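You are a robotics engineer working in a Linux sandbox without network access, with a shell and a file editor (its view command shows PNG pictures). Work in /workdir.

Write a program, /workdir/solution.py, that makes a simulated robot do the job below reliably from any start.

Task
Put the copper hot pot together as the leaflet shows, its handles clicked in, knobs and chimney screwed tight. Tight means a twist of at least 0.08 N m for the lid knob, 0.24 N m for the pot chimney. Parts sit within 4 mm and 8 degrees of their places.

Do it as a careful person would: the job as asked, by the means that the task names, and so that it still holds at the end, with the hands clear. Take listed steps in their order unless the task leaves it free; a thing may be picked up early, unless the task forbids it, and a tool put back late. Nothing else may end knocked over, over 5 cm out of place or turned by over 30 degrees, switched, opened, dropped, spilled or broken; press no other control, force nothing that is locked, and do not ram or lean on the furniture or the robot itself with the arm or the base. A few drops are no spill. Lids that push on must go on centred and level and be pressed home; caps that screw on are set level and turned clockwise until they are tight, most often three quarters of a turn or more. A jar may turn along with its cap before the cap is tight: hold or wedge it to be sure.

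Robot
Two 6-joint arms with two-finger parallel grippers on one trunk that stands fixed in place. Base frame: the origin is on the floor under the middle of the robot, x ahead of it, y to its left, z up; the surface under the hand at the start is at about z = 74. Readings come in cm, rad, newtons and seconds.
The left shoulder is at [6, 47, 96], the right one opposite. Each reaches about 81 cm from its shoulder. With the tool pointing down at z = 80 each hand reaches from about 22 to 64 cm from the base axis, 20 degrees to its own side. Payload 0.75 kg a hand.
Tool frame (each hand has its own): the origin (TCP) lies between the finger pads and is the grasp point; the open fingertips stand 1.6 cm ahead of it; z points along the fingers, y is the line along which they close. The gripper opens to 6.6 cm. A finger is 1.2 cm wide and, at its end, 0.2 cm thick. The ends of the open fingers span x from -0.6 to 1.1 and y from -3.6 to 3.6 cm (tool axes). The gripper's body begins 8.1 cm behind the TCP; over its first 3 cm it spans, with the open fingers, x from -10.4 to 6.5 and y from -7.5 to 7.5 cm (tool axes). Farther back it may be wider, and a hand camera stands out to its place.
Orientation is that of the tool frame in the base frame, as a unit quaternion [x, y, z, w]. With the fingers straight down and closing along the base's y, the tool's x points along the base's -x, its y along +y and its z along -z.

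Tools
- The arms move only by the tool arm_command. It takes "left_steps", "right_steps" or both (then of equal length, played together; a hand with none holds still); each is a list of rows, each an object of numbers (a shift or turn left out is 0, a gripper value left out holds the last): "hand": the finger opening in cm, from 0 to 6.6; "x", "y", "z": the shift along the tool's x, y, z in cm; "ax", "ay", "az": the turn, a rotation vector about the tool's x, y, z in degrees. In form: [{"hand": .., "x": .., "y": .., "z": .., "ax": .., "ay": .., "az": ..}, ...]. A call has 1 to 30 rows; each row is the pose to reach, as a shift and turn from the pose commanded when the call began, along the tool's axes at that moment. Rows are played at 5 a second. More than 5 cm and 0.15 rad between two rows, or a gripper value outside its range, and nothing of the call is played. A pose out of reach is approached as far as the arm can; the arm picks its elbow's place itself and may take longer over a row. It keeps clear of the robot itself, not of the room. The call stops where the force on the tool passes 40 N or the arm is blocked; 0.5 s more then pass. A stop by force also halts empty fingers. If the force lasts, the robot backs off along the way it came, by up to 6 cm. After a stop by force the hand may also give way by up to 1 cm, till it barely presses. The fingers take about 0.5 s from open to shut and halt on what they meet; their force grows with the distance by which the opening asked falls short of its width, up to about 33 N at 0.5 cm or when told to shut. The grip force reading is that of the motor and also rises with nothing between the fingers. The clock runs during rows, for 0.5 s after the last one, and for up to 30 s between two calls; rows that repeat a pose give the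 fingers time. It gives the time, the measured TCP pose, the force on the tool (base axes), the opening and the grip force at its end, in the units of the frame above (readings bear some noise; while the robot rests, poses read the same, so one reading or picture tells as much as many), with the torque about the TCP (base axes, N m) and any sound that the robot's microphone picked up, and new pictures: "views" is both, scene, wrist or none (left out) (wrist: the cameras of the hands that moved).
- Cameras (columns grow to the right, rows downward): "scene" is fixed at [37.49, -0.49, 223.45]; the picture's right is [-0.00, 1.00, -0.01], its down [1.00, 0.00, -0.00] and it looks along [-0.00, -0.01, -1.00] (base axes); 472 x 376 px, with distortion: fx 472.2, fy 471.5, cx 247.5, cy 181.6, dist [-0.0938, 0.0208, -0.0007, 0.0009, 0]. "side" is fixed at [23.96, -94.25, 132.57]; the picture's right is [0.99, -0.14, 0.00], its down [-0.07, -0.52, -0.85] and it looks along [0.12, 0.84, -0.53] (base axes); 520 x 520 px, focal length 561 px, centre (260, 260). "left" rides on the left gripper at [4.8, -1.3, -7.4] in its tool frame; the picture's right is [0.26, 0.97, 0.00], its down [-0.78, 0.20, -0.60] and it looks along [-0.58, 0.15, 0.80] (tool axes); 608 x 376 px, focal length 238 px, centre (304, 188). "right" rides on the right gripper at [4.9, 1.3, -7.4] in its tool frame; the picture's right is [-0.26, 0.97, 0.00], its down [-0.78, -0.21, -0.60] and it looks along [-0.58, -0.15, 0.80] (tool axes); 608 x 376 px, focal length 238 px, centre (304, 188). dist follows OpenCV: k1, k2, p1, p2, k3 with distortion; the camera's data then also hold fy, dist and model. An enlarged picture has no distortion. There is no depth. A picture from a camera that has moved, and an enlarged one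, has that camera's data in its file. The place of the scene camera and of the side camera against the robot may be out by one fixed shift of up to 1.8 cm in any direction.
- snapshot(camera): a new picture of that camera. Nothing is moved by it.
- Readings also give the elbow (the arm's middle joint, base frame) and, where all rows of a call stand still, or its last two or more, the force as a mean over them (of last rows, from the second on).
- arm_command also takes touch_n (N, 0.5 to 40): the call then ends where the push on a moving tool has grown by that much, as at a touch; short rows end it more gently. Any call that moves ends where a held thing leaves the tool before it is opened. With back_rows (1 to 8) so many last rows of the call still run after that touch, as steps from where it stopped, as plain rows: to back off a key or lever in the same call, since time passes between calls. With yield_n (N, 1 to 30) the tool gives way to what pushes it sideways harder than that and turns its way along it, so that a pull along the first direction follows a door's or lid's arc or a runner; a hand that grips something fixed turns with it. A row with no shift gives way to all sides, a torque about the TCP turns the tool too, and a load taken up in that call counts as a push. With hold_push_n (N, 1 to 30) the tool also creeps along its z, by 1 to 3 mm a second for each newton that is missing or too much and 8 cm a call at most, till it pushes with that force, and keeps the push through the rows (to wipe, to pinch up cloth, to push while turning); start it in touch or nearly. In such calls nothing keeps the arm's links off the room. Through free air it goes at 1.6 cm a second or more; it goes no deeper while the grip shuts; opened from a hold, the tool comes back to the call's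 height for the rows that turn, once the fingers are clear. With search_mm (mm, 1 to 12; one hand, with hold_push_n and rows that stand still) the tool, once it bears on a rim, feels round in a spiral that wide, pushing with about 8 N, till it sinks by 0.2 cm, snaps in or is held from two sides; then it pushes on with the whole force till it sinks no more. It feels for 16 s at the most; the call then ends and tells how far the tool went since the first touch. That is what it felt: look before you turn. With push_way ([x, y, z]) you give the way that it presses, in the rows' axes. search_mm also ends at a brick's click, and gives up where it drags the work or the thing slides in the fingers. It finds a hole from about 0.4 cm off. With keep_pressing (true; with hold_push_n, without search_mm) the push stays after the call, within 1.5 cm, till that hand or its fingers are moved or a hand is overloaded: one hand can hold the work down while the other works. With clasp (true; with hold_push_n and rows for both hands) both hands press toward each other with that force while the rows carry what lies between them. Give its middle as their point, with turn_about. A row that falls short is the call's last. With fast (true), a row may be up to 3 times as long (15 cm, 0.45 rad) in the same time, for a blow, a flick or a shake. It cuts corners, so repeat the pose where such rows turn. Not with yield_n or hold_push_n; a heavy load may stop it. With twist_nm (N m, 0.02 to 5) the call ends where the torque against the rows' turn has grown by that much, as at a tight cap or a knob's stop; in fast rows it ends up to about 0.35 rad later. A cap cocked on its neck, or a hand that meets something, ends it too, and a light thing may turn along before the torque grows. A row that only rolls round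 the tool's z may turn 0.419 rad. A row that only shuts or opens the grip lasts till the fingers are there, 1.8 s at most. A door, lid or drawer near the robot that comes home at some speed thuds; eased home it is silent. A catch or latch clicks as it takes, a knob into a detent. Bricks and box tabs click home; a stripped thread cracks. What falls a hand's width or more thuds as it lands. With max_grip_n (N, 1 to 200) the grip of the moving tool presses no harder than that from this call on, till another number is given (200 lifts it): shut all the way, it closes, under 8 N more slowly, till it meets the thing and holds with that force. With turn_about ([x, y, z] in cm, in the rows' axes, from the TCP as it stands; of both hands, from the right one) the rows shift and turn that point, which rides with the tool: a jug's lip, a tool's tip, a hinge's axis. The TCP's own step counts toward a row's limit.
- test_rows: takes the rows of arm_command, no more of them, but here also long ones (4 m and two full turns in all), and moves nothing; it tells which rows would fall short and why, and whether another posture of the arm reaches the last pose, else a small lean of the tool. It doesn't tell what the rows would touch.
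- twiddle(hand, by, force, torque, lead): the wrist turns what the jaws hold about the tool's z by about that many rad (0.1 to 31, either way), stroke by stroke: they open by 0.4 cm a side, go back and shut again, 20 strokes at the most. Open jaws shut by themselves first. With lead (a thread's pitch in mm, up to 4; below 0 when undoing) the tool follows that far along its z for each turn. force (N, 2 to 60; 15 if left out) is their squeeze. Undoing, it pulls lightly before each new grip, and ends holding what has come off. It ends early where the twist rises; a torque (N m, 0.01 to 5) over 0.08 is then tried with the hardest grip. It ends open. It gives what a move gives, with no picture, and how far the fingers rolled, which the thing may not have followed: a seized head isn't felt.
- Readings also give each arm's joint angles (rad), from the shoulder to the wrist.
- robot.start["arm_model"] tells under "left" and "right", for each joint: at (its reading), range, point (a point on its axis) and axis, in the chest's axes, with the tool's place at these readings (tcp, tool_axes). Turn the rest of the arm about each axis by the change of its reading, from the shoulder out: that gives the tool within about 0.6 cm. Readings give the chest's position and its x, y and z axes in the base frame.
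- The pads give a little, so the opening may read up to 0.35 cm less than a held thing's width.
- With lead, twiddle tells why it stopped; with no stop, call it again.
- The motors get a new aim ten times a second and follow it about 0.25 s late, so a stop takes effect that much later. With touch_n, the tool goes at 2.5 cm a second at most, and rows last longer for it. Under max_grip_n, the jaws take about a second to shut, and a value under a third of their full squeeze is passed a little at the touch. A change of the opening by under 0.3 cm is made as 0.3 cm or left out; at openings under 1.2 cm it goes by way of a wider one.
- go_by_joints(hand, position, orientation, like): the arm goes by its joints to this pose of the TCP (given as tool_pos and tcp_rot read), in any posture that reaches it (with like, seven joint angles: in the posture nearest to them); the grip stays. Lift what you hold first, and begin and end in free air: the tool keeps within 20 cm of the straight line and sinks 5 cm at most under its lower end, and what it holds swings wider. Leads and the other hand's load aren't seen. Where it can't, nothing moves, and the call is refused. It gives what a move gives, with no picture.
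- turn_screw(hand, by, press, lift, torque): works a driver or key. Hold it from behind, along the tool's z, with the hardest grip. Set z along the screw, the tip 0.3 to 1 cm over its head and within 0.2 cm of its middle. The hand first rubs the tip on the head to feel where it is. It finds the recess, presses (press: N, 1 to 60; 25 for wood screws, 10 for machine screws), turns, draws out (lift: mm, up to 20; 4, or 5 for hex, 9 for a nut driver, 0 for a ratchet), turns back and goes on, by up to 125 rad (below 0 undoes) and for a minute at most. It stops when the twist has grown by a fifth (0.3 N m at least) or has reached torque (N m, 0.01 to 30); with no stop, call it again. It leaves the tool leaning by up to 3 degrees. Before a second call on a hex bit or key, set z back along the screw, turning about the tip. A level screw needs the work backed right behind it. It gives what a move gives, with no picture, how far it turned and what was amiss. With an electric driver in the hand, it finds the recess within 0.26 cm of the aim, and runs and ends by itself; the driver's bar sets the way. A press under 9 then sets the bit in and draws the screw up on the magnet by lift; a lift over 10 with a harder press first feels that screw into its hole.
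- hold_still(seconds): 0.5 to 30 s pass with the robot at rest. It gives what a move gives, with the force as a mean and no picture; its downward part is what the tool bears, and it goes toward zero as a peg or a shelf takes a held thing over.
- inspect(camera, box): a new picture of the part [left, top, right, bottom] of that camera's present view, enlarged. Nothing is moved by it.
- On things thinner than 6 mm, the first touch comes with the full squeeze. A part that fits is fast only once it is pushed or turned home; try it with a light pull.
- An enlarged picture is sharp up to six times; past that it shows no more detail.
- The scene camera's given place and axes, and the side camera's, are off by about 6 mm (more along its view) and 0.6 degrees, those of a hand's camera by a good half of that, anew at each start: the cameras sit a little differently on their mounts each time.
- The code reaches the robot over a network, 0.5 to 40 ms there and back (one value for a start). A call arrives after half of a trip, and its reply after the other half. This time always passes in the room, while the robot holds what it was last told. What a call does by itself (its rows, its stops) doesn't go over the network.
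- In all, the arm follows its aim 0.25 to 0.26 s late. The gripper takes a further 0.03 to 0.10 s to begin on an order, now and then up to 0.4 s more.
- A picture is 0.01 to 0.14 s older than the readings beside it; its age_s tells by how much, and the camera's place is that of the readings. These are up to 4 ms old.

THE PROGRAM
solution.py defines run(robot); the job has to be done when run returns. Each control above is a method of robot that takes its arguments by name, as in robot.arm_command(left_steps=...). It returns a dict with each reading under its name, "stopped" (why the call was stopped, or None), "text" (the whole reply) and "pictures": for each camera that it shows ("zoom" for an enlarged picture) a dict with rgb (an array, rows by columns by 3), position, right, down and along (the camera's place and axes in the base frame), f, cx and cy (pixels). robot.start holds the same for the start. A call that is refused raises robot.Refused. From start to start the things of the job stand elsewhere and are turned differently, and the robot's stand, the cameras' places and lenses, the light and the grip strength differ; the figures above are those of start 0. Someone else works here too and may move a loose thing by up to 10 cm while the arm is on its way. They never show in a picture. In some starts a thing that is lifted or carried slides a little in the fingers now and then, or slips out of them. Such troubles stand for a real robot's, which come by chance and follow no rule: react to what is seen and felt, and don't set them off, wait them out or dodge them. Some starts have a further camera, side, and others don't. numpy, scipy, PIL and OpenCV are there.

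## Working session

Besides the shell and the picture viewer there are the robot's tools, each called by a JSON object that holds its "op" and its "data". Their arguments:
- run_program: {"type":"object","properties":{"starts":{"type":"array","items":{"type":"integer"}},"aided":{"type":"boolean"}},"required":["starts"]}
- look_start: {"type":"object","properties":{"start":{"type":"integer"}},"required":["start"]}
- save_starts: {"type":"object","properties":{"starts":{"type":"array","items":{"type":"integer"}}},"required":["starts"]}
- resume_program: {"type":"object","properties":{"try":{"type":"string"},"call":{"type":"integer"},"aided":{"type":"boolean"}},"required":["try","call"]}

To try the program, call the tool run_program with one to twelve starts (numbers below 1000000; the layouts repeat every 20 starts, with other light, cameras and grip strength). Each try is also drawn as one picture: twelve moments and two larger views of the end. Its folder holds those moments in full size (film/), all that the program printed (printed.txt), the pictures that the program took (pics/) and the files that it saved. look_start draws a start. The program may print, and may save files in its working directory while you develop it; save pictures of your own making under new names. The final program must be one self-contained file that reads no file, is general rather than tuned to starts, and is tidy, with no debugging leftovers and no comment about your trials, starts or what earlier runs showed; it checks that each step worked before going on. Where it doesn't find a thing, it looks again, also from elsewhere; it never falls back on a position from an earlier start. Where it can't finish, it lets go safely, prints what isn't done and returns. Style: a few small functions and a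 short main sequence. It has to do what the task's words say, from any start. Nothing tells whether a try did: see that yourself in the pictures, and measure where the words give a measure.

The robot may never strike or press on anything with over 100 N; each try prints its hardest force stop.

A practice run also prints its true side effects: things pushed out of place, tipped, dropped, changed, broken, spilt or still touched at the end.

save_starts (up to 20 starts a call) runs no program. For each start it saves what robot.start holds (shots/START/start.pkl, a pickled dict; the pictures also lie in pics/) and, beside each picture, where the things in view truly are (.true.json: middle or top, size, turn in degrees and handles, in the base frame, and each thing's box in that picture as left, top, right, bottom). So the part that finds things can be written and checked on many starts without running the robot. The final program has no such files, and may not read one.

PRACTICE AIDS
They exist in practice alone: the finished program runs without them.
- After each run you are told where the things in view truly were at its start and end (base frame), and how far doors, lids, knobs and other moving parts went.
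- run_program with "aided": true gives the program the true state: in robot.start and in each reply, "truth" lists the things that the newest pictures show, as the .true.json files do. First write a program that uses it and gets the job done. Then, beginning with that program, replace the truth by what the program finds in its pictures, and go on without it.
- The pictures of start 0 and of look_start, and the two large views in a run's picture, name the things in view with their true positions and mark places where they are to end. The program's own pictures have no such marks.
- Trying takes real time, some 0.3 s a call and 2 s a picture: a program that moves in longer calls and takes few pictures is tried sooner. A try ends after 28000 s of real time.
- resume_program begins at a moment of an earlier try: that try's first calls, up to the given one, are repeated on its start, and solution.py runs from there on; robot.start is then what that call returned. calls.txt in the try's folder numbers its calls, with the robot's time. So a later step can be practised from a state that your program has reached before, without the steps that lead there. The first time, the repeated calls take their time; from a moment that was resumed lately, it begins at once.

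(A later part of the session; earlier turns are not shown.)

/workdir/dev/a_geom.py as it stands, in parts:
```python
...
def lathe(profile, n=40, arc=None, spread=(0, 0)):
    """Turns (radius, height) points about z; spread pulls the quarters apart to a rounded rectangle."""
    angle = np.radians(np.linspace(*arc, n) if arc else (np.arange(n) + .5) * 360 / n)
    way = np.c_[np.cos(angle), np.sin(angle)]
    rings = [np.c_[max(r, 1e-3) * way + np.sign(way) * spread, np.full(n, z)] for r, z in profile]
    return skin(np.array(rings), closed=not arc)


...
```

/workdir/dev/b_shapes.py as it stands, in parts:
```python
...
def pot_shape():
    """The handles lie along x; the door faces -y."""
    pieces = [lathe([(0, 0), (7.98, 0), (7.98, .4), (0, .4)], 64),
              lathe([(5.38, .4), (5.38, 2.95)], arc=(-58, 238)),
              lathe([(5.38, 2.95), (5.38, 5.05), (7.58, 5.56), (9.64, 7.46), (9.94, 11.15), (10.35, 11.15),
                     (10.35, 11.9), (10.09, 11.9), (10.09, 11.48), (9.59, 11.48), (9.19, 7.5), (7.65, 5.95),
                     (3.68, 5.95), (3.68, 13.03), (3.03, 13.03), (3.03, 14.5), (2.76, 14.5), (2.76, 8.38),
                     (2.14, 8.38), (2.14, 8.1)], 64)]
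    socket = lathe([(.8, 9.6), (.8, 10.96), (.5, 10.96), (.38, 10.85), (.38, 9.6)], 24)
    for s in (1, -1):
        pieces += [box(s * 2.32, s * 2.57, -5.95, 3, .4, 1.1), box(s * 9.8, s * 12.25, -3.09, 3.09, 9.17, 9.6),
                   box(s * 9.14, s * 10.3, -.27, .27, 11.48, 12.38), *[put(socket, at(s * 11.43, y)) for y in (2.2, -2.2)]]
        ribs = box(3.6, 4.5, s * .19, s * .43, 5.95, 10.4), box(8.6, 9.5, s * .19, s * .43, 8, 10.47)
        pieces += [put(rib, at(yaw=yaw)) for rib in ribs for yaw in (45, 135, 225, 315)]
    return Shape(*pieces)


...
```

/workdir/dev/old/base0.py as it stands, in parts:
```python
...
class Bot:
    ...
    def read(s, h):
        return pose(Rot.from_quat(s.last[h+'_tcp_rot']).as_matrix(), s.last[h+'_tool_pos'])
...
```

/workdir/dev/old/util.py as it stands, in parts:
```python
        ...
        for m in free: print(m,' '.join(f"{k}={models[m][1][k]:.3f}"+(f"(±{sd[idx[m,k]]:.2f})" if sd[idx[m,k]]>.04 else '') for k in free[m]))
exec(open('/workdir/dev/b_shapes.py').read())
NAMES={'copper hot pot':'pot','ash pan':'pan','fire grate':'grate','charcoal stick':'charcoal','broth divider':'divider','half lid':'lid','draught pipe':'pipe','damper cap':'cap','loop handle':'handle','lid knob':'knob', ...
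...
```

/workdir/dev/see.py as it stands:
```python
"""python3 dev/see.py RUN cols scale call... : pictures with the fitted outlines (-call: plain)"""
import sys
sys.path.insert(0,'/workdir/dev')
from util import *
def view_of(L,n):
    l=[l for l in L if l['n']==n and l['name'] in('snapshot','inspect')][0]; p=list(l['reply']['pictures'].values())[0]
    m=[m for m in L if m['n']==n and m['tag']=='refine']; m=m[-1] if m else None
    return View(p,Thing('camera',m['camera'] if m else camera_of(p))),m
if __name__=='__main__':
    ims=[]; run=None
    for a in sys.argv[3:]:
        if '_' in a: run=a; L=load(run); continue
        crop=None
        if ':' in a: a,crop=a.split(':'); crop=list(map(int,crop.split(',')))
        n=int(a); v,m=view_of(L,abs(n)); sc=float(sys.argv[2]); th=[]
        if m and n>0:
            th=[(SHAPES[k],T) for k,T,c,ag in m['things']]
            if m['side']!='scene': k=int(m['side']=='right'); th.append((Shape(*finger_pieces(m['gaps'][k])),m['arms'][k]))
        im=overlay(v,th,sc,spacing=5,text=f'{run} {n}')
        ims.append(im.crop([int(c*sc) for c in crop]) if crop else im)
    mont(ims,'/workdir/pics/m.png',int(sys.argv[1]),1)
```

View /workdir/pics/m.png

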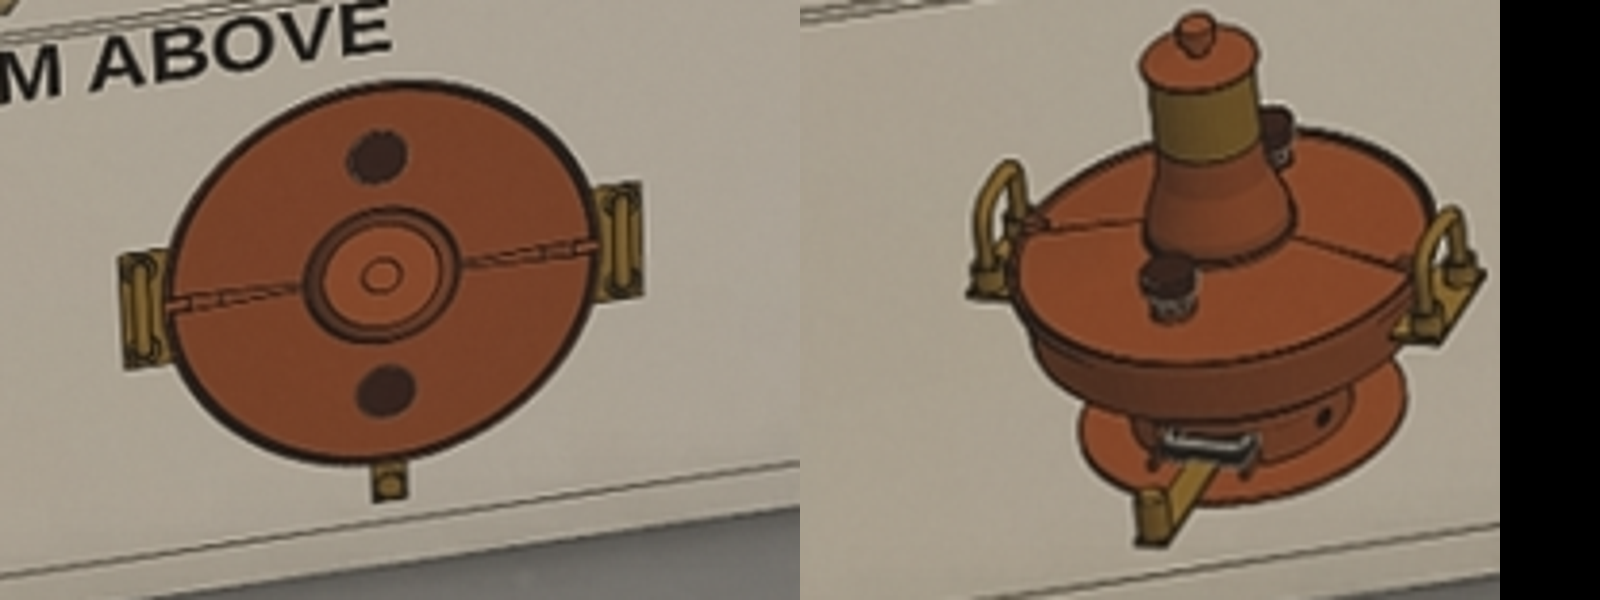

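```bash
cd /workdir
python3 - <<'E'
import re
def sub(path,a,b,n=1):
    s=open(path).read(); assert a in s,(path,a); open(path,'w').write(s.replace(a,b) if n==0 else s.replace(a,b,n))
sub('dev/b_shapes.py','lathe([(0, 0), (7.98, 0), (7.98, .4), (0, .4)], 64)','lathe([(0, 0), (7.98, 0), (7.98, .4), (7.78, .6), (0, .6)], 64)')
sub('dev/b_shapes.py','lathe([(5.38, .4), (5.38, 2.95)]','lathe([(5.38, .6), (5.38, 2.95)]')
sub('dev/b_shapes.py','-5.95, 3, .4, 1.1)','-5.95, 3.6, .6, 1.1)')
E
python3 dev/see.py 2 4 013_start12 66:190,100,420,260 -66:190,100,420,260 013_start4 -83:150,100,380,260 -55:190,170,420,330; grep -n "find_door" -r runs/013_start12/calls.txt | head -2; python3 dev/log.py 013_start12 1 18 | cut -c1-200
```

```text
1 prepare/swing_to t2 l F 2 -8 5 Tz 0.03 gap 6.59/0  
2 prepare/swing_to t3 r F 2 9 3 Tz -0.03 gap 6.59/0  3 PIC 4 PIC 5 PIC 6 PIC 
7 calibrate/travel t28 l F -6 6 -2 Tz -0.02 gap 6.59/0  z 96.30 miss -2.8 2.4 3.0 8 PIC 0.0mm 0.0d 7.1mm 2.5d | pot 0.65 d19.5 e(6 8 -0) tilt 0.0/0 yaw 180 
9 calibrate/travel t33 l F -8 4 -0 Tz -0.08 gap 6.59/0  z 93.48 miss -3.1 1.2 4.8 10 PIC 2.6mm 0.7d 
11 calibrate/travel t37 r F -7 -3 -2 Tz 0.09 gap 6.59/0  z 95.99 miss -0.9 -2.1 -0.1 12 PIC 0.0mm 0.0d 5.3mm 1.3d | pot 0.81 d14.3 e(4 2 0) tilt 0.0/0 yaw 180 
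13 calibrate/travel t42 r F -9 -3 -1 Tz 0.05 gap 6.59/0  z 93.34 miss -2.1 -0.9 3.4 14 PIC 0.6mm 0.2d 
15 park/travel t48 l F 1 -3 -5 Tz 0.04 gap 6.59/0  z 104.73 miss 2.5 0.2 -2.7 
16 find_door/travel t52 r F -5 -13 -2 Tz -0.03 gap 6.59/0  z 88.82 miss 1.6 -2.4 8.1 17 PIC 1.9mm 0.4d | pot 0.65 d2.4 e(4 2 -0) tilt 0.0/0 yaw -0 
18 take/travel t55 r F -10 -12 -3 Tz -0.02 gap 6.59/0  z 93.76 miss -1.8 0.1 8.5 
```

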